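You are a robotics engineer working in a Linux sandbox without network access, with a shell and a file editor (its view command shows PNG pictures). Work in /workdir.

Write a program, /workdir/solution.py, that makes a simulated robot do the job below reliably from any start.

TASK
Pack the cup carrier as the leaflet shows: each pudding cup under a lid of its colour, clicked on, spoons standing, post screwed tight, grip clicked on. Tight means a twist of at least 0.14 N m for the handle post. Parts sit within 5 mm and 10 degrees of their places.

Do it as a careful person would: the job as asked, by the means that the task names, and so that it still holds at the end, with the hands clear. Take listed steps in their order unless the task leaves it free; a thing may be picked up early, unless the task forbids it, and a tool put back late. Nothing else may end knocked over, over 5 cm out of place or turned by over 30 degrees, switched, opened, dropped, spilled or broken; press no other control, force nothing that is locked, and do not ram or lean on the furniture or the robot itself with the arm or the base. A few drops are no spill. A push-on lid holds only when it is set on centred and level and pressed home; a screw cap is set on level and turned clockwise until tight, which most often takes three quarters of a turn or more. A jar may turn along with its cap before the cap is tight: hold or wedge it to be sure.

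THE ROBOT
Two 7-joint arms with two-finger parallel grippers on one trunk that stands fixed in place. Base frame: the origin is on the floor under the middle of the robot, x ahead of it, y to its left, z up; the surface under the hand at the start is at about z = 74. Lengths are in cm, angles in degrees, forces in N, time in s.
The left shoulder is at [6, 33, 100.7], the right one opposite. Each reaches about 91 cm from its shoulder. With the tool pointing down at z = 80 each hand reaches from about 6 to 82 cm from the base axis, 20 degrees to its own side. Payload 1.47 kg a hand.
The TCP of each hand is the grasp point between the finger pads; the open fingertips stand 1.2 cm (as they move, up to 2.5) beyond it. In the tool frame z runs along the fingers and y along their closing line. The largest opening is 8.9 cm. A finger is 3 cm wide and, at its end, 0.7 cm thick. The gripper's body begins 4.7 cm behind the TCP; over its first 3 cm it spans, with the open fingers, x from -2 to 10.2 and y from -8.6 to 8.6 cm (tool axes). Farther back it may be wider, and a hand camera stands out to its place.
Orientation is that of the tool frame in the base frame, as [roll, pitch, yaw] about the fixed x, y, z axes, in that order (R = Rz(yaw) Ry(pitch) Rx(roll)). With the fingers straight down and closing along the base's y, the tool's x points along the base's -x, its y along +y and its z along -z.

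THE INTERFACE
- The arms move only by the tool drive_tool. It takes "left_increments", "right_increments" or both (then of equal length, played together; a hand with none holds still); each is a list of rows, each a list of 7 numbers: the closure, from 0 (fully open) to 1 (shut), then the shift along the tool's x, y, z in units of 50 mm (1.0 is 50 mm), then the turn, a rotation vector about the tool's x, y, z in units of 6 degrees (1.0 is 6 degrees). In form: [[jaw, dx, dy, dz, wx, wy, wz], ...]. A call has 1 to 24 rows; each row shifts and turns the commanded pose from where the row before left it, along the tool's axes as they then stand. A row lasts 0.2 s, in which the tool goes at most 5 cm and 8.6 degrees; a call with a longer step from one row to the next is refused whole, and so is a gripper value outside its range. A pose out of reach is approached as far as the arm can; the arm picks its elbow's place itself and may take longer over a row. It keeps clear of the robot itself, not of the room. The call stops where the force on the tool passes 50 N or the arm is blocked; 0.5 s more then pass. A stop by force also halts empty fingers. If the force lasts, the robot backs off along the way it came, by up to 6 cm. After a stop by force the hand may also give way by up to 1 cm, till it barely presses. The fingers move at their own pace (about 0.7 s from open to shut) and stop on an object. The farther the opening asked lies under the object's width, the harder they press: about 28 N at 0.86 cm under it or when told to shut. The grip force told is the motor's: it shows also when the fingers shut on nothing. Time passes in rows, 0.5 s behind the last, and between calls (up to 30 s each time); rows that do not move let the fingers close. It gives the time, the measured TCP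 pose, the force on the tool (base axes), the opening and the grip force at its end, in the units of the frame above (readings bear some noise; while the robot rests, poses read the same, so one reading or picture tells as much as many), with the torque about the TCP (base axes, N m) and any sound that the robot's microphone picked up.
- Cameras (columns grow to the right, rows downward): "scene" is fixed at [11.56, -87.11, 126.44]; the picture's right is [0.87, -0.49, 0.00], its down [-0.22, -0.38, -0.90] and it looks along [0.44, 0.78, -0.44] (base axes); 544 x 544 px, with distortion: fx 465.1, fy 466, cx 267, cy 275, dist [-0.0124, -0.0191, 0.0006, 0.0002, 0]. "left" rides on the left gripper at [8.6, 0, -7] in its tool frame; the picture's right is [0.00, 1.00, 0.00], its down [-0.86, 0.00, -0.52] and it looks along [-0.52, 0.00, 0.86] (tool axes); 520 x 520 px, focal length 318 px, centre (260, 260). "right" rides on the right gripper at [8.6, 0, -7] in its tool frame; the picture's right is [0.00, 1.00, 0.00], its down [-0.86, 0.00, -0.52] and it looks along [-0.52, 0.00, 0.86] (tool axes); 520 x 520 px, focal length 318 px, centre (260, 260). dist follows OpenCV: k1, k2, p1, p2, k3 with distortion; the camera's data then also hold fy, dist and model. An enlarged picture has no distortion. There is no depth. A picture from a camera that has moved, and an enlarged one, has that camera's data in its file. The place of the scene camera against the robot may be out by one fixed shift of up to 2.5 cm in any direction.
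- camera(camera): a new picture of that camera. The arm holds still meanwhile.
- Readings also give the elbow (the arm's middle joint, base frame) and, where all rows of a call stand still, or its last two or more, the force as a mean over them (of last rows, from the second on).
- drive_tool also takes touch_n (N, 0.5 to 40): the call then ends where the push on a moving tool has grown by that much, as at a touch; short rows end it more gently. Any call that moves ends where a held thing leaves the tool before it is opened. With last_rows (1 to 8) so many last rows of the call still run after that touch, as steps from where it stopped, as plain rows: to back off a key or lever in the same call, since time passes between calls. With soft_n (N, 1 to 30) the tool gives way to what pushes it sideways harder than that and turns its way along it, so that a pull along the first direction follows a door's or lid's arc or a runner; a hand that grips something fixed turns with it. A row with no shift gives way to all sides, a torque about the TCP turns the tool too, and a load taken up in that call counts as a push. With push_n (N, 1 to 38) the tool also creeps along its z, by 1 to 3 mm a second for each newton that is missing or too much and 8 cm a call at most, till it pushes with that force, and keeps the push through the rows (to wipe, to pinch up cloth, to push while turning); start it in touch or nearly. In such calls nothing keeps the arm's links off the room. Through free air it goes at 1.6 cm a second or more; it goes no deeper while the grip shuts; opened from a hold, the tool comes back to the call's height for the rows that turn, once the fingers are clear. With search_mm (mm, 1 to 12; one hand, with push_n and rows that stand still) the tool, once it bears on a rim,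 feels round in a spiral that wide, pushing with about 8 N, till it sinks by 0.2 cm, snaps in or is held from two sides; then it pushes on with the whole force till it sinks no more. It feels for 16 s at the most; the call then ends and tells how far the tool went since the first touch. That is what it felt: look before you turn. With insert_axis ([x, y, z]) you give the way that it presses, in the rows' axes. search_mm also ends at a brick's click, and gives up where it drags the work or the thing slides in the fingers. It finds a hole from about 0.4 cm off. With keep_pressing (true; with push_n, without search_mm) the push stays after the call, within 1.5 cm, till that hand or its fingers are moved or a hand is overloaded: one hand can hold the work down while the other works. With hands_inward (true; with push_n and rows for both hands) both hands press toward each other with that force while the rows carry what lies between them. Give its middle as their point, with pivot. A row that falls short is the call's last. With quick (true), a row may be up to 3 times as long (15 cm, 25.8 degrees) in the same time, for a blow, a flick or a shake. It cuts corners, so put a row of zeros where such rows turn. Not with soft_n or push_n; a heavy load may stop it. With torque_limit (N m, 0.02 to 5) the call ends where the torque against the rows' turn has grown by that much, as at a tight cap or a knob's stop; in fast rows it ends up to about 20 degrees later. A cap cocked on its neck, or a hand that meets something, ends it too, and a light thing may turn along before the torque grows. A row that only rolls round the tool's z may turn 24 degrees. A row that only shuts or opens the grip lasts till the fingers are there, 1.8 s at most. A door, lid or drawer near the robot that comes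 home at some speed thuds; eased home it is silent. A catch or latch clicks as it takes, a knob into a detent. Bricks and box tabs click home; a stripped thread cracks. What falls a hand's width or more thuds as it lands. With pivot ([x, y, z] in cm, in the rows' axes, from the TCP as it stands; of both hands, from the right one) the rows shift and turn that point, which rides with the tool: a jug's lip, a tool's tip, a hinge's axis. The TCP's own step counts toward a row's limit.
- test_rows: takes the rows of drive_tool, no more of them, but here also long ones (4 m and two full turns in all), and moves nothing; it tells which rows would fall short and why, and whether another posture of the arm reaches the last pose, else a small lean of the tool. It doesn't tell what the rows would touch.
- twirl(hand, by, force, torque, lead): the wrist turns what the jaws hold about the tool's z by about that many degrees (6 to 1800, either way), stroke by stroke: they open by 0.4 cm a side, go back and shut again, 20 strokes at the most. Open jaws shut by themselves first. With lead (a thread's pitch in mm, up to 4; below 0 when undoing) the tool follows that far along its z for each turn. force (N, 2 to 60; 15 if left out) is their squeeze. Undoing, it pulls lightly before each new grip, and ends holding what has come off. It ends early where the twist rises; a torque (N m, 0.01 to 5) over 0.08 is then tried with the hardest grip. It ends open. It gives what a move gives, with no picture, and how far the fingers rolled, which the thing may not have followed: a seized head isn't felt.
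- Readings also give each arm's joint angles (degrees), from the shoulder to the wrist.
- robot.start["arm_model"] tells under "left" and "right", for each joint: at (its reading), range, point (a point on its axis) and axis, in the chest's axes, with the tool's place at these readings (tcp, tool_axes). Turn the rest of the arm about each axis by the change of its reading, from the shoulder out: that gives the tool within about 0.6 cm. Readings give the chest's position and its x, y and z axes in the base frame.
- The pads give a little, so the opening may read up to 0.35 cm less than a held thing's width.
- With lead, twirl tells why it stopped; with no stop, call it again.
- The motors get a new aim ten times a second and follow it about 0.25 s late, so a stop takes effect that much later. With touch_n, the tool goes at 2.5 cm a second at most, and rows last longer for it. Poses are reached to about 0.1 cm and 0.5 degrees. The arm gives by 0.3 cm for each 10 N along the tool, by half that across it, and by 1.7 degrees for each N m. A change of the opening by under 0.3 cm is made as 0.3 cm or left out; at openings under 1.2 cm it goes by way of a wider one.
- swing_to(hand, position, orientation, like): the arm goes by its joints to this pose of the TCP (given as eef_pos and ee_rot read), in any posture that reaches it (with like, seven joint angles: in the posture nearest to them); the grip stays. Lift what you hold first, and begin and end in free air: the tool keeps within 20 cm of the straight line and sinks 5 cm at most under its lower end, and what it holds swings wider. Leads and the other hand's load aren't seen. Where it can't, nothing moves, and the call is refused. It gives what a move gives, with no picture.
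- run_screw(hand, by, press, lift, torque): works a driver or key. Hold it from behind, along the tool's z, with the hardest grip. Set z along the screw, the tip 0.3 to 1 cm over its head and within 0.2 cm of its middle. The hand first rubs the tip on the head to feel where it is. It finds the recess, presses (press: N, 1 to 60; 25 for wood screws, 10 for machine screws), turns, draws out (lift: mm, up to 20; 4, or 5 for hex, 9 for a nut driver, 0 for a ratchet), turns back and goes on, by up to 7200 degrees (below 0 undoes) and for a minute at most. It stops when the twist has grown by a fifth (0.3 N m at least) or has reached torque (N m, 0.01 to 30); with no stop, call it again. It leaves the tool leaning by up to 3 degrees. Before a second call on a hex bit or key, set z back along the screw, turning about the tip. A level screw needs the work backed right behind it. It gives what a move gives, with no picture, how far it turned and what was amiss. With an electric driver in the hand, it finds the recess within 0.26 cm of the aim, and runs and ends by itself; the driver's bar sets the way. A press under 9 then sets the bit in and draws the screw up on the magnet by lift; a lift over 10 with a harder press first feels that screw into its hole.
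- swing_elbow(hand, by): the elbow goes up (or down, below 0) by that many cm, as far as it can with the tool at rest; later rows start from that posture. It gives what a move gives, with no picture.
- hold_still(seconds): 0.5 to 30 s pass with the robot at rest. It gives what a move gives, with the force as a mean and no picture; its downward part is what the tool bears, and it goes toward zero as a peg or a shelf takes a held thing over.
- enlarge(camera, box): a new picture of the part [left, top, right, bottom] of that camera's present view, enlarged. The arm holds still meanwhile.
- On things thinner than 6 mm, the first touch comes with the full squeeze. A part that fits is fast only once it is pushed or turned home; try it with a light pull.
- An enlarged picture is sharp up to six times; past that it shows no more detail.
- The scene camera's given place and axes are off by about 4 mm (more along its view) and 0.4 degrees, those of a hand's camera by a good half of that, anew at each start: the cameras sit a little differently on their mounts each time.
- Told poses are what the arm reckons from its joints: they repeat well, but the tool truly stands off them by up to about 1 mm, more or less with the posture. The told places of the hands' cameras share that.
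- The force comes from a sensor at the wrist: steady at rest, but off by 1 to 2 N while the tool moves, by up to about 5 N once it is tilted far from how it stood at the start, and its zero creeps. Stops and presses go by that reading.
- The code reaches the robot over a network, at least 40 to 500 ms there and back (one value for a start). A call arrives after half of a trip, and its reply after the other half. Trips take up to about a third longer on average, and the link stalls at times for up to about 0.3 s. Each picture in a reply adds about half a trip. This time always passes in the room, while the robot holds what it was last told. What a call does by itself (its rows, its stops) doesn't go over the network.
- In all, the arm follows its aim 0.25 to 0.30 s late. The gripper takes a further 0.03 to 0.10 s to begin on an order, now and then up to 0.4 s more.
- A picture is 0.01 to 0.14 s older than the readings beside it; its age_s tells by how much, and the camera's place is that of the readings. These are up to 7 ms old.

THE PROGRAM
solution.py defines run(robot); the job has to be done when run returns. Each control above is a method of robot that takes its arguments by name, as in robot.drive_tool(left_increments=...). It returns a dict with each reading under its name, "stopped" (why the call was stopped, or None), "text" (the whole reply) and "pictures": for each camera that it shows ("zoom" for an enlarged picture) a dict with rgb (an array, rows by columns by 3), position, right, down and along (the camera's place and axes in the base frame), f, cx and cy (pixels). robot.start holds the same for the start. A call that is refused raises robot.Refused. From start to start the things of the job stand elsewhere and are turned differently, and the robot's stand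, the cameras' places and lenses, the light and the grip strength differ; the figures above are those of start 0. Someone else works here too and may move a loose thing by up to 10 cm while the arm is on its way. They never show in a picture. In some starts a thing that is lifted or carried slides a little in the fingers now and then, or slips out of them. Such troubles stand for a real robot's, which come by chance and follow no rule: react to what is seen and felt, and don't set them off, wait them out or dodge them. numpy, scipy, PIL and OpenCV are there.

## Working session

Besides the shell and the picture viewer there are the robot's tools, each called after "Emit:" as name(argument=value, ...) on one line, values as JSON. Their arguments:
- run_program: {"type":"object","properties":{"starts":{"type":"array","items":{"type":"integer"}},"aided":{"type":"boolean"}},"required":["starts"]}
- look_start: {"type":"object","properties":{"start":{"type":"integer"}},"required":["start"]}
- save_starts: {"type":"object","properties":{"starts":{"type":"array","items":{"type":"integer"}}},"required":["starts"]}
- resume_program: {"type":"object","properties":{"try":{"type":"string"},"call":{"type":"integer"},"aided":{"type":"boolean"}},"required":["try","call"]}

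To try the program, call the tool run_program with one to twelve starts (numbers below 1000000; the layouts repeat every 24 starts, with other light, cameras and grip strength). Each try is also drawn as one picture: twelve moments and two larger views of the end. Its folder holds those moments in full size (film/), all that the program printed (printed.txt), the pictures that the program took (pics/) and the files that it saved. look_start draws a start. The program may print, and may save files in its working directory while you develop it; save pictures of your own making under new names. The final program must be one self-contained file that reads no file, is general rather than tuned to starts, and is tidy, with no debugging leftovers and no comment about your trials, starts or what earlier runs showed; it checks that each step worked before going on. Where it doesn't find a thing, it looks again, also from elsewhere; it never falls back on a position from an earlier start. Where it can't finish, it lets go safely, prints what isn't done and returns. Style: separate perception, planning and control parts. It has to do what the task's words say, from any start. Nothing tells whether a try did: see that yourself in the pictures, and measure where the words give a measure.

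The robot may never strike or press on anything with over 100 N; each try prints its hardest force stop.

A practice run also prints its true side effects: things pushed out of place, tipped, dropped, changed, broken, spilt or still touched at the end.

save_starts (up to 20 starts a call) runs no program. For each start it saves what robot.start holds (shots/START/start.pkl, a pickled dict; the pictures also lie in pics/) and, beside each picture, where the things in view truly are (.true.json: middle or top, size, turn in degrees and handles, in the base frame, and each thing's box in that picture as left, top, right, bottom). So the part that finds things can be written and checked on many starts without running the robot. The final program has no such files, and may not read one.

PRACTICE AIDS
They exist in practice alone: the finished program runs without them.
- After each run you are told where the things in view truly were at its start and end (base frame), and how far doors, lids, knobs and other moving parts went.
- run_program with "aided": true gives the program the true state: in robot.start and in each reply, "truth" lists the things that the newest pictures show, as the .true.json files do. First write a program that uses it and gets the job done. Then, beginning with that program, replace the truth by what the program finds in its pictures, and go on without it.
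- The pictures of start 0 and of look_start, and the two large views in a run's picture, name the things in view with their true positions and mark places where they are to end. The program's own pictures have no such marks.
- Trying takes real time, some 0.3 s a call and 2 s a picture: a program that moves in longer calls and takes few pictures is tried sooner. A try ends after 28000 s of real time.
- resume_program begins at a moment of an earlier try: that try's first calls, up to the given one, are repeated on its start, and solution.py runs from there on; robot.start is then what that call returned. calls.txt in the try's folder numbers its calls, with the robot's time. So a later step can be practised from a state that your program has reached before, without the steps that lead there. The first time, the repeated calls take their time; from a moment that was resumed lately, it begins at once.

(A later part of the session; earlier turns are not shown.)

```bash
cd /workdir/dev; wc -l src/*; cat src/80_task.py
```

```text
    14 src/00_head.py
   121 src/10_geometry.py
   117 src/20_robot_model.py
    53 src/30_shapes.py
    56 src/31_things.py
   306 src/40_views.py
    95 src/41_models.py
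   589 src/50_scene.py
   148 src/60_space.py
   366 src/61_moves.py
   157 src/70_hand.py
   504 src/80_task.py
  2526 total
# ======================================================================================
# Control: the job
# ======================================================================================

TABLE_GUESS = 74.0
TIGHTENING_TORQUE = 0.2  # N m; the job asks for 0.14
MOST_TWIST = 40.0  # of an arm, before it is set right
MOST_TROUBLES = 10  # in a row, without a seat being filled
MOST_MOVES = 100


class GiveUp(Exception):
    """The job cannot be finished."""


class Packer:
    def __init__(self, robot):
        self.hands = [Hand(robot, "left"), Hand(robot, "right")]  # the one at work comes first
        self.left, self.right = self.hands
        self.scene = Scene(upright((60.0, -8.0, TABLE_GUESS + BOARD_THICKNESS)))
        self.shunned = []  # hands and tool poses that have failed

    # ---------------------------------------------------------------- moving about

    def route(self, hand, goal, opening):
        load = hand.load
        return plan_route(hand.arm, Obstacles(self.scene, load and load.part), hand.pose, hand.roll, goal,
                          load.grasp.width if load else opening, load)

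    def untwist(self, hand):
        """Lifts a hand into free air and sets its arm right there."""
        (x, y, z), side = hand.pose.p, hand.arm.sign
        height = self.scene.board_level + 22 + (hand.load.part.shape.height if hand.load else 0.0)
        goal = tool_pose((np.clip(x, 42, self.scene.board.p[0]), side * max(side * y, 10), max(z, height)),
                         heading_and_lean(hand.pose)[0])
        if hand.arm.strain(goal) > 0.4:
            goal = tool_pose(goal.p, hand.arm.azimuth(goal))
        eased = [Pose((goal.p[0], y, goal.p[2]), turn(18 * axis) @ hand.pose.R) for axis in (X, -X, Y, -Y)]
        for goal in [goal] + eased:
            legs = self.route(hand, hand.arm.pulled_in(goal), hand.asked_opening)
            if legs:
                with suppress(NoWay):
                    hand.follow(legs, hand.asked_opening)
            if hand.pose.p[2] > height - 2 and hand.pose.p[0] < self.scene.board.p[0] + 4:
                return hand.untwist()

    def steer(self, hand, goal, opening=None, then=()):
        """Takes a hand to a pose from which it can go on to some others."""
        opening = hand.asked_opening if hand.load or opening is None else opening
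        twisted = hand.twist > MOST_TWIST and not hand.load and hand.pose.apart(goal)[0] > 9
        for untwist in (True,) if twisted else (False, True):
            if untwist:
                self.untwist(hand)
            legs = self.route(hand, goal, opening)
            if legs and hand.can_follow(sum(legs, []) + list(then)):
                return hand.follow(legs, opening)
        self.shunned.append((hand, then[0] if then else goal))
        raise NoWay(f"there is no way there for the {hand.side} hand")

    def park(self, hand):
        self.steer(hand, tool_pose((38.0, 45.0 * hand.arm.sign, self.scene.table_level + 30), 0.0))

    def travel(self, hand, goal, opening=None, then=()):
        """Steers a hand to a pose after the other hand has made way."""
        if hand is not self.hands[0]:
            self.park(self.hands[0])
            self.hands.reverse()
        self.steer(hand, goal, opening, then)

    def look_down(self, hand, spot):
        """A view straight down on a spot, from well above everything."""
        tool = hand.camera.aimed(flat(spot) + self.scene.board_level * Z, 0.0, -31.0, 42.0, -0.1)
        with suppress(NoWay):
            self.travel(hand, hand.arm.pulled_in(tool), MAX_OPENING)
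        return hand.look()

    def look_at(self, point, sides, elevation, distance=20.0, hands=None):
        """A view of a point from about one of these sides."""
        directions = [toward(side) + math.tan(math.radians(elevation)) * Z for side in sides]
        for _ in range(3):
            found = plan_viewpoint(hands or self.hands, Obstacles(self.scene), point, directions, distance,
                                   self.shunned)
            if found:
                with suppress(NoWay):
                    self.travel(*found, MAX_OPENING)
                    return found[0].look()
        return self.look_down(self.nearer_hand(point), point)

    def nearer_hand(self, point):
        return self.left if point[1] > 0 else self.right

    # ---------------------------------------------------------------- getting to know the table

    def search_carrier(self, hand, spots):
        for spot in spots:
            pose = find_carrier(self.scene, [self.look_down(hand, np.array(spot))])
            if pose:
                return pose
        raise GiveUp("the carrier is nowhere to be seen")

    def feel_carrier_height(self, hand):
        """Sets the height of carrier and board by touching the rim of a ring."""
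        rim = self.scene.carrier((RINGS[4][0] - 2.5, 0.0, RING_TOP))
        tool = backed(tool_pose(rim, self.scene.carrier.yaw), fingertip(0.0))
        self.travel(hand, tool.moved(4 * Z), 0.0)
        touched = hand.feel_to(tool.moved(-1.6 * Z), 2.5, 0.25) > 0.15
        rise = hand.pose.p[2] - tool.p[2]
        hand.move_to(tool.moved(5 * Z))
        if touched:
            self.scene.carrier = self.scene.board = self.scene.carrier.moved(rise * Z)
        return touched

    def overview(self, hand, rows=(3.0, -13.0), columns=(6.0, 22.0, 39.0)):
        """Views from above of this hand's side of the board."""
        spots = [self.scene.board((x, hand.arm.sign * y, 0.0))
                 for i, x in enumerate(rows) for y in columns[::-1 if i % 2 else 1]]
        return [self.look_down(hand, spot) for spot in spots if spot[1] * hand.arm.sign > -14]

    def get_bearings(self):
        """Finds the carrier, learns the cameras on it, and takes in the board, the leaflet and the parts."""
        scene = self.scene
        spots = [(x, y, 0.0) for x in (60, 48, 70) for y in (-8, -26, 10)]
        for first in range(3):
            scene.carrier = scene.board = self.search_carrier(self.right, spots[first:] + spots[:first])
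            if self.feel_carrier_height(self.right):
                break
        else:
            raise GiveUp("the carrier could not be felt where it was seen")
        views, slanted = [], []
        for hand in (self.right, self.left):
            ahead = bearing(scene.carrier.p - hand.arm.shoulder)
            slanted += [self.look_at(scene.carrier.p, [ahead + twist], 62, 29, [hand]) for twist in (-115, 0, 115)]
            views += self.overview(hand)
        for _ in range(2):
            scene.carrier = scene.board = calibrate(slanted + views, scene.carrier)
        find_board(scene, views)
        self.read_leaflet(views)
        self.survey(views)
        scene.rack = [upright(spoon.pose.p) for spoon in scene.loose(SPOONS) if spoon.standing]
        scene.holders = scene.rack + [upright(post.pose.p) for post in scene.loose(POSTS) if post.standing]

    def read_leaflet(self, views):
        scene = self.scene
        for y in (-15.0, 0.0, -28.0, 12.0):
            scene.leaflet = find_leaflet(scene, views)
            pattern = scene.leaflet and read_pattern(scene, views)
            if pattern and all(pattern.count(colour) == 2 for colour in FLAVOURS):
                scene.seats = seats_for(pattern)
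                return
            views = views + [self.look_down(self.right, scene.board((8.0, y, 0.0)))]
        raise GiveUp("the leaflet could not be read")

    def views_of_carrier(self):
        middle = self.scene.carrier.p + 3 * Z
        ahead = bearing(middle - self.hands[0].arm.shoulder)
        return [self.look_at(middle, [ahead + twist], 68, 30) for twist in (-90, 90)]

    def close_views(self, point):
        ahead = bearing(point - self.nearer_hand(point).arm.shoulder)
        return [self.look_at(point, [ahead + twist], 64) for twist in (-100, 100)]

    def survey(self, views=None):
        """Brings the scene up to date; takes closer looks at doubtful parts and wider ones for missing parts."""
        scene = self.scene
        if views is None:
            views = sum((self.overview(hand) for hand in list(self.hands)), [])
            self.locate_carrier(views)
        known = list(scene.parts)
        update_parts(scene, views)
        if not scene.is_complete():
            views += self.views_of_carrier()
            update_parts(scene, views)
        if not scene.is_complete():
            views += sum((self.overview(hand, (14.0, -20.0), (4.0, 30.0, 52.0)) for hand in list(self.hands)), [])
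            update_parts(scene, views)
        for part in [part for part in scene.parts if part not in known and is_doubtful(scene, part)]:
            find_again(scene, part, self.close_views(part.middle) + views)
        for spot in [] if scene.is_complete() else sharp_spots(scene, views, 3):
            if not scene.is_complete():
                close = self.close_views(spot) + views
                find_parts(scene, close, spot)
                add_colourless(scene, close, spot)

    def locate_carrier(self, views):
        """Brings the carrier's pose up to date; tells whether it was about where it had been."""
        scene, hand = self.scene, self.hands[0]
        pose = track_carrier(scene, views, hand.load and hand.load.part)
        if pose is None:
            spots = [scene.carrier.p + shift for shift in (0, -8 * X, 10 * Y, -10 * Y, 6 * X)]
            pose = self.search_carrier(hand, spots)
        moved = pose.apart(scene.carrier)[0] > 1.0
        scene.move_carrier(pose)
        return not moved

    def face_label(self, cup):
        """Looks at a standing cup from where an edge of its label seems to be, until one is seen squarely."""
        for sides in ((1, -1), (1, -1), (1,), (-1,)):
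            if not cup.label_read:
                sides = [cup.pose.yaw + 180 + side * (LABEL_HALF_WIDTH - 10) for side in sides]
                view = self.look_at(cup.middle, sides, 42)
                if not track(self.scene, cup, [view]):
                    raise Trouble(f"the {cup} is not where it was")
                read_label(self.scene, cup, [view])
        cup.label_read = True

    # ---------------------------------------------------------------- moving a part

    def take(self, hand, part, grasp):
        """Feels the open fingers round a part and closes them; tells whether they hold it, or else backs off."""
        tool, standoff = part.pose @ grasp.hold, grasp.standoff(part.shape)
        hand.move_to(backed(tool, standoff - 0.6), 0.1)
        reached = hand.feel_to(tool, 4.0, 0.5) < 0.4
        if reached and hand.stopped:
            hand.drive([backed(hand.pose, 0.15)])
        if reached and hand.grip(grasp.width):
            hand.load = Load(part, grasp.hold.inverse().moved(hand.pose.inverse()(tool.p) * (1, 0, 1)), grasp)
            return True
        self.shunned.append((hand, tool))
        hand.set_opening(grasp.opening)
        hand.move_to(backed(tool, standoff))
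        return False

    def pick(self, hand, part, grasp):
        """Takes hold of a part and lifts it; tells whether it was where the grasp was planned for."""
        planned, lift = part.pose, (part.kind.entry + 1.5) * Z
        tool = planned @ grasp.hold
        self.travel(hand, backed(tool, grasp.standoff(part.shape)), grasp.opening, [tool, tool.moved(lift)])
        if not track(self.scene, part, [hand.look()]):
            self.scene.forget(part)
            raise Trouble(f"the {part} is not where it was")
        if np.greater(part.pose.apart(planned), (0.7, 8.0)).any():
            return False
        if not self.take(hand, part, grasp):
            self.scene.forget(part)
            raise Trouble(f"the fingers did not get round the {part}")
        self.scene.unseat(part)
        hand.move_to(hand.pose.moved(lift), 0.5)
        return True

    def inspect_load(self, hand):
        """Sees how the load sits in the fingers; gives the view without it."""
        view = hand.look_at_load()
        held = locate_load(hand.load, view)
        if held is None:
            raise Trouble(f"the {hand.load.part} has shifted in the fingers")
        hand.load = hand.load._replace(pose=held)
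        view.hide(hand.load.part.shape, hand.pose @ held)
        return view

    def sight(self, hand, goal):
        """Sees the load and its seat in one picture; gives the pose for the part as it is now known."""
        scene, part = self.scene, hand.load.part
        for _ in range(3):
            pose = goal.pose if not goal.seat else self.goal_in_seat(goal)
            above = (pose @ hand.load.pose.inverse()).moved((goal.entry + 1.5) * Z)
            mark = pose(lathe((min(part.shape.radius, 2.6), goal.entry), (0.8, goal.entry), sides=12))
            self.travel(hand, plan_sighting(hand, Obstacles(scene, part), above, mark) or above)
            view = self.inspect_load(hand)
            if not goal.seat:
                return pose
            if self.locate_carrier([view]):
                base = goal.seat.base and goal.seat.base.part
                if base and not track(scene, base, [view], part):
                    raise Trouble(f"the {base} is not in its seat")
                return self.goal_in_seat(goal)
        raise Trouble("the carrier does not stay in its place")

    def goal_in_seat(self, goal):
        seat = self.scene.seat_pose(goal.seat)
        yaw = min(goal.seat.kind.turns, key=lambda yaw: abs(wrap(seat.yaw + yaw - goal.pose.yaw)))
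        return seat @ upright((0, 0, 0), yaw)

    def lower(self, hand, goal):
        """Brings the load to its goal, lowers it until it bears and presses it on; tells whether it clicked."""
        part, hover = hand.load.part, (goal.entry + 1.5) * Z
        for attempt, nudge in enumerate((0.0 * X, 0.0 * X, 0.2 * X, -0.2 * X, 0.2 * Y, -0.2 * Y)):
            tool = (self.sight(hand, goal) @ hand.load.pose.inverse()).moved(nudge)
            self.travel(hand, tool.moved(hover), then=[tool])
            hand.move_to(tool.moved((goal.entry + 0.5) * Z), 0.05)
            hand.feel_to(tool.moved(-(1.6 if goal.entry else 0.7) * Z))
            clicked = bool(goal.seat) and part.kind is GRIPS and hand.work_in(24.0)
            height = hand.pose.p[2] - tool.p[2]
            leeway = {"post": 0.9, "lid": 0.8 if attempt else 0.45}.get(part.kind.name, 0.45) if goal.entry else 1.2
            if clicked or height < leeway:
                return clicked or bool(goal.seat) and part.kind is LIDS and hand.push_down(22.0)
            slid = height - (goal.entry - 0.3)
            if part.kind is SPOONS and 0.2 < abs(slid) < 1.5:
                hand.load = hand.load._replace(pose=hand.load.pose @ upright(-slid * Z))
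            hand.move_to(tool.moved(hover))
        self.shunned.append((hand, tool))
        raise Trouble(f"the {part} does not go down into its place")

    def let_go(self, hand, goal):
        """Opens the fingers; gives a pose in which they are clear of the part."""
        part, _, grasp = hand.load
        hand.release()
        if goal.pose.tilt < 1:
            foot = goal.pose.p if part.kind is SPOONS else flat(part.pose.p) + goal.pose.p[2] * Z
            part.pose = upright(foot, part.pose.yaw)
        part.pose = comes_to_rest(self.scene, part.kind, part.pose)
        part.standing = part.pose.tilt < 1
        part.stops, part.is_hemmed_in = part.stops + (not goal.seat), False
        return backed(hand.pose, grasp.standoff(part.shape))

    def room_for_load(self, hand):
        goal = plan_put_down(self.scene, hand, self.shunned)
        if goal is None:
            raise GiveUp(f"there is no room to put the {hand.load.part} down")
        return goal

    def put_aside(self, hand):
        """Sets the load down wherever there is room, by touch alone."""
        (part, held, _), goal = hand.load, self.room_for_load(hand)
        tool = goal.pose @ held.inverse()
        self.travel(hand, tool.moved(6 * Z), then=[tool])
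        hand.feel_to(tool.moved(-0.7 * Z))
        hand.move_to(self.let_go(hand, goal))
        self.scene.forget(part)

    def slide(self, part, hand, tool, shift):
        """Slides a part along under the shut fingers, and finds it anew."""
        self.travel(hand, tool.moved(3 * Z), 0.0, [tool, tool.moved(shift)])
        self.shunned.append((hand, tool))
        self.scene.forget(part)
        hand.move_to(tool.moved(Z), 0.1)
        if hand.feel_to(tool.moved(-0.7 * Z)) < 1.3:
            start = hand.pose.moved(-0.15 * Z)
            hand.drive([start.moved(t * shift) for t in np.linspace(0, 1, 15)], touch_n=15.0)
        hand.move_to(hand.pose.moved(3 * Z))
        self.survey()

    def hand_over(self, part, giver, giving, taker, taking, meeting):
        """Passes a part that lies upside down to the other hand, which sets it down the right way up."""
        if not self.pick(giver, part, giving):
            return
        self.travel(giver, meeting @ giver.load.pose.inverse())
        self.inspect_load(giver)
        part.pose = giver.pose @ giver.load.pose
        tool = part.pose @ taking.hold
        try:
            self.steer(taker, backed(tool, HANDS_APART), taking.opening, [tool])
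            if not self.take(taker, part, taking):
                raise Trouble(f"the {part} could not be passed to the other hand")
            self.hands.reverse()
            giver.release()
        finally:
            idle = self.hands[1]
            idle.move_to(backed(idle.pose, max(0.0, HANDS_APART - idle.pose.apart(tool)[0])))
            self.park(idle)
        self.set_down(taker, self.room_for_load(taker))

    def set_down(self, hand, goal):
        """Puts the load at its goal, makes it fast if that is a seat, and sees that it stays."""
        part, _, grasp = hand.load
        seat, clicked = goal.seat, self.lower(hand, goal)
        clear = self.let_go(hand, goal)
        fast = True
        if part.kind is SPOONS and part.standing:
            fast = self.square_up(hand, part, grasp)
        if part.kind is POSTS and seat:
            fast = self.tighten(hand, part, grasp)
        hand.move_to(backed(hand.pose, grasp.standoff(part.shape)) if part.kind is POSTS else clear)
        view = hand.look()
        if seat:
            self.scene.fill(seat, part)
            seat.tries += 1
        if not (clicked or track(self.scene, part, [view])):
            self.scene.forget(part)
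            raise Trouble(f"the {part} did not stay where it was put")
        if part.kind is CUPS and part.standing:
            part.label_votes, part.label_read = 0.1 * part.label_votes, False
            read_label(self.scene, part, [view])
        if seat:
            try:
                fast = fast and self.finish(part, clicked)
            except Trouble:
                self.scene.unseat(part)
                raise
            if not fast:
                self.scene.unseat(part)
            elif part.kind is LIDS:
                self.scene.join(part)

    # ---------------------------------------------------------------- making a part fast

    def square_up(self, hand, spoon, grasp):
        """Turns a spoon's bowl square by pinching it flat; tells whether it is known to be square."""
        if grasp.height != SPOON_NECK:
            return grasp.height == SPOON_BOWL
        hand.move_to(hand.pose.moved(2 * Z))
        hand.set_opening(0.0)
        hand.set_opening(grasp.opening)
        spoon.pose = upright(spoon.pose.p, (hand.pose @ grasp.hold.inverse()).yaw)
        return True

    def tighten(self, hand, post, grasp):
        """Screws the post in until a second turn, too, meets the torque."""
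        tool = (post.pose @ grasp.hold).moved(0.5 * Z)
        if np.greater(hand.pose.apart(tool), (0.5, 2.0)).any():
            hand.move_to(tool, 0.1)
        tight = any(hand.twirl(720, TIGHTENING_TORQUE) for _ in range(4)) and hand.twirl(60, TIGHTENING_TORQUE)
        hand.set_opening(grasp.opening)
        return tight

    def press_home(self, part):
        """Presses on a lid or the grip with shut fingers, unless it sits cocked; tells whether it is home."""
        found = plan_press(self.hands, Obstacles(self.scene, part), part.pose(part.shape.height * Z))
        if not found:
            return False
        hand, tool = found
        self.travel(hand, tool.moved(2.5 * Z), 0.0, [tool])
        hand.feel_to(tool.moved(-0.8 * Z))
        height = hand.pose.p[2] - tool.p[2]
        home = -0.5 < height < 0.6 and (hand.push_down(37.0) or height < 0.05)
        hand.move_to(tool.moved(3 * Z))
        return home

    def finish(self, part, clicked):
        """Does and checks what a part needs once it is in its seat; tells whether it sits as it should."""
        seat = part.seat
        if seat.base and not clicked and not self.press_home(part):
            return False
        if part.kind is CUPS:
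            self.face_label(part)
        wanted = self.scene.seat_pose(seat)
        turned = min(abs(wrap(part.pose.yaw - wanted.yaw - yaw)) for yaw in part.kind.turns)
        if part.kind.turns is not ANY_TURN and turned > 4 + 1.5 * seat.tries and seat.tries < 4:
            return False
        return clicked or np.linalg.norm(flat(part.pose.p - wanted.p)) < 0.5

    # ---------------------------------------------------------------- the whole

    def next_move(self):
        for cup in self.scene.loose(CUPS):
            if cup.standing:
                self.face_label(cup)
        move = plan_move(self.scene, self.hands, self.shunned)
        if move is None:
            raise Trouble(f"no way is seen to bring the next {self.scene.undone()[0].kind.name} to its seat")
        return move

    def recover(self):
        hand = self.hands[0]
        if hand.load:
            self.put_aside(hand)
        self.survey()

    def pack(self):
        self.get_bearings()
        scene = self.scene
        troubles, upset, fewest = 0, False, len(scene.undone())
        for _ in range(MOST_MOVES):
            try:
                if upset:
                    self.recover()
                upset = False
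                if not scene.undone():
                    self.check_carrier()
                    return
                move = self.next_move()
                if isinstance(move, Slide):
                    self.slide(*move)
                elif isinstance(move, Handover):
                    self.hand_over(*move)
                elif self.pick(move.hand, move.part, move.grasp):
                    self.set_down(move.hand, move.goal)
                if len(scene.undone()) < fewest:
                    troubles, fewest = 0, len(scene.undone())
            except Trouble as trouble:
                print(f"Looking again: {trouble}.")
                troubles, upset = troubles + 1, True
                if troubles > MOST_TROUBLES:
                    break
        raise GiveUp("too much went wrong")

    def check_carrier(self):
        """A last look at the packed carrier from two sides."""
        views = self.views_of_carrier()
        self.locate_carrier(views)
        drop_missing(self.scene, views)
        if self.scene.undone():
            raise Trouble("a part has left its seat")

    def withdraw(self):
        """Lets go of any load where it is safe and takes the hand away from the work."""
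        hand = self.hands[0]
        for step in (self.put_aside, self.put_aside, self.park):
            try:
                if hand.load or step == self.park:
                    step(hand)
            except (Trouble, GiveUp) as trouble:
                print(f"While withdrawing: {trouble}.")


def run(robot):
    packer = Packer(robot)
    try:
        packer.pack()
    except (GiveUp, Trouble, robot.Refused) as reason:
        left = "; ".join(map(str, packer.scene.undone())) if packer.scene.seats else "all of it"
        print(f"Stopped: {reason}. Not done: {left}.")
    else:
        print("The carrier is packed.")
    packer.withdraw()
```

```bash
cd /workdir/dev; cat src/31_things.py src/30_shapes.py
```

```text
BOARD_THICKNESS = 1.6
PLATE_TOP, RING_TOP, SOCKET_TOP, STUD_TOP = 0.8, 2.8, 3.2, 2.4
PLATE_HALF = np.array([8.77, 13.47])
RINGS = [(x, y) for x in (4.5, -4.5) for y in (8.0, 0.0, -8.0)]
SOCKETS = [(7.29, -4.0), (0.0, -12.2), (-7.29, -4.0), (7.29, 4.0), (-7.29, 4.0), (0.0, 12.2)]
CARRIER = Shape(block((*-PLATE_HALF, 0), (*PLATE_HALF, PLATE_TOP)),
                *[lathe((2.7, PLATE_TOP), (2.7, RING_TOP), at=at) for at in RINGS],
                *[lathe((0.85, PLATE_TOP), (0.85, SOCKET_TOP), at=at, sides=12) for at in SOCKETS],
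                lathe((0.3, PLATE_TOP), (0.3, STUD_TOP), sides=8))
CUP = Shape(lathe((1.99, 0), (2.45, 4.85)), lathe((2.56, 4.85), (2.56, 5.02)))
LID = Shape(lathe((2.77, 0), (2.77, 1.08)), lathe((2.3, 1.08), (2.02, 1.58)))
LID_ON_CUP, GRIP_ON_POST = 4.42, 10.11  # heights of their feet once they are clicked on
LID_TURNED_OVER = Pose((0.0, 0.0, 1.08), turn(180 * Y))  # with its skirt in the same place
LIDDED_CUP = Shape(lathe((1.99, 0), (2.41, LID_ON_CUP)), *[solid + LID_ON_CUP * Z for solid in LID.solids])
SPOON = Shape(lathe((0.4, 0), (0.4, 8.1), sides=12), bowl(1.1, 1.6, 9.5, -0.15, 0.3))
POST = Shape(lathe((0.9, 0), (0.9, 7.7)), lathe((1.29, 7.7), (1.29, 9.65)), lathe((0.6, 9.65), (0.6, 11.62)))
GRIP = Shape(lathe((1.22, 0), (1.22, 1.4)), block((-1.25, -3.8, 1.4), (1.25, 3.8, 3.03), 0.45))
HOLDER = Shape(lathe((0.85, 0), (0.85, 2.4), sides=12))  # where a spoon or the post stands at first
LEAFLET = Shape(block((0.0, -21.0, 0.0), (0.5, 21.0, 29.7)))
LEAFLET_LEAN, LEAFLET_FOOT = 29.5, 0.5
LEAFLET_DISCS = [(0.0, y, z) for z in (7.9, 4.85) for y in (-12.4, -15.1, -17.8)]  # in the order of RINGS

LABEL_HALF_WIDTH = 62.0  # degrees round a cup
SPOON_NECK, SPOON_BOWL = 7.7, 9.5  # heights

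# How the fingers may take a part: across which width, at which height and from which sides, and the
# bites: how far that point lies behind the fingertips and off the pads' middle, and what that costs.
Pinch = namedtuple("Pinch", "width height sides bites")
ANY_TURN = tuple(range(0, 360, 15))
LOW_BITES = [(depth, offset, 2.5 * (0.7 - depth) + 0.4 * abs(offset))
             for depth in (0.7, 0.55, 0.4) for offset in (0.0, 0.8, -0.8)]
DEEP_BITES = [(2.2, 0.0, 0.0), (1.4, 0.0, 0.3), (1.2, 0.6, 0.5), (1.2, -0.6, 0.5)]
CORNER_BITES = [(0.55, 0.0, 1.5), (0.55, 0.9, 1.5), (0.55, -0.9, 1.5)]
TIP_BITES = [(0.28, 0.0, 1.5), (0.15, 1.2, 2.0), (0.15, -1.2, 2.0)]

# A kind of part: its shape, how it may rest besides standing, the turns that leave it the same,
# how deep it enters its seat, and its pinches.
Kind = namedtuple("Kind", "name shape rests turns entry pinches")
CUPS = Kind("cup", CUP, [turn(84 * Y), turn(180 * Y)], (0,), RING_TOP - PLATE_TOP,
            [Pinch(5.1, 4.93, ANY_TURN, DEEP_BITES), Pinch(4.25, 0.9, ANY_TURN, CORNER_BITES)])
LIDDED_CUPS = CUPS._replace(shape=LIDDED_CUP, pinches=[Pinch(5.55, LID_ON_CUP + 0.55, ANY_TURN, DEEP_BITES)])
LIDS = Kind("lid", LID, [turn(22 * Y), turn(180 * Y)], ANY_TURN, 0.6,
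            [Pinch(5.55, 0.9, ANY_TURN, LOW_BITES), Pinch(5.55, 0.4, ANY_TURN, CORNER_BITES)])
SPOONS = Kind("spoon", SPOON, [turn(90 * Y), turn(90 * Y) @ turn(180 * Z)], (0,), SOCKET_TOP - PLATE_TOP,
              [Pinch(0.8, SPOON_NECK, (90, 270), [(0.7, 0.0, 0.0)]),
               Pinch(2.2, SPOON_BOWL, (0, 180), [(0.9, 0.0, 0.3)])]
              + [Pinch(0.8, height, range(0, 360, 45), TIP_BITES) for height in (6.5, 5.5, 4.5, 3.5, 2.5)])
POSTS = Kind("post", POST, [turn(87 * Y)], ANY_TURN, STUD_TOP - PLATE_TOP,
             [Pinch(2.55, 8.7, ANY_TURN, [(1.7, 0.0, 0.0), (1.0, 0.0, 0.3), (0.7, 0.8, 0.6), (0.7, -0.8, 0.6)])])
GRIPS = Kind("grip", GRIP, [turn(90 * Y), turn(180 * Y)], (0, 180), 1.5,
             [Pinch(2.5, 2.2, (90, 270), [(1.0, 0.0, 0.0), (0.7, 0.0, 0.3)]), Pinch(7.6, 2.0, (0, 180), CORNER_BITES),
              Pinch(7.6, 2.2, (0, 180), [(1.0, 0.0, 0.8), (0.7, 0.0, 1.0), (0.6, 0.8, 1.2), (0.6, -0.8, 1.2)])])
FLAVOURS = ("pink", "yellow", "brown")
KINDS_OF_COLOUR = {**{colour: (CUPS, LIDS) for colour in FLAVOURS}, "teal": (SPOONS,)}
# ======================================================================================
# Models of the things (origin in the middle of the foot, z up, the front toward -x)
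# ======================================================================================


def lathe(*profile, at=(0.0, 0.0), sides=32):
    """Corners of a convex solid of revolution from its (radius, height) profile."""
    angles = np.linspace(0, 2 * np.pi, sides, endpoint=False)
    return np.concatenate([np.stack([at[0] + r * np.cos(angles), at[1] + r * np.sin(angles),
                                     np.full(sides, float(z))], 1) for r, z in profile])


def block(low, high, rounding=0.0):
    """Corners of a box, with rounded edges if asked."""
    corners = box_corners(np.array([low]) + rounding, np.array([high]) - rounding)[0]
    if not rounding:
        return corners
    arc = [unit(np.array(v, float)) for v in itertools.product((0, 1, 2), repeat=3) if max(v) == 2]
    sides = np.sign(corners - corners.mean(0))
    return (corners[:, None] + rounding * sides[:, None] * np.array(arc)).reshape(-1, 3)


def bowl(half_width, half_height, middle, lip, back):
    """Corners of a spoon's bowl, hollow toward -x."""
    rings = lathe(*[(math.cos(a), math.sin(a)) for a in np.linspace(0, 1.4, 5)], sides=24)
    return np.stack([lip + (back - lip) * rings[:, 2], half_width * rings[:, 0],
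                     middle + half_height * rings[:, 1]], 1)


class Shape:
    """A thing as a stack of convex solids, the lowest first."""

    def __init__(self, *solids):
        self.solids = solids
        self.corners = np.concatenate(solids)
        self.height = self.corners[:, 2].max()
        self.middle = np.array([0.0, 0.0, self.height / 2])
        self.radius = np.linalg.norm(self.corners - self.middle, axis=1).max()

    @cached_property
    def surface(self):
        """Points all over the surface, about half a centimetre apart (more on large things)."""
        points, spacing = [], max(0.45, self.radius / 25)
        for solid in self.solids:
            for a, b, c in solid[ConvexHull(solid).simplices]:
                count = math.ceil(max(map(np.linalg.norm, (a - b, b - c, c - a))) / spacing)
                u, v = np.array([(i, j) for i in range(count + 1) for j in range(count + 1 - i)]).T / count
                points.append(a + u[:, None] * (b - a) + v[:, None] * (c - a))
        points = np.concatenate([self.corners] + points)
        return points[np.unique(np.round(points / spacing), axis=0, return_index=True)[1]]

    def lowest(self, pose):
        return pose(self.corners)[:, 2].min()
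```

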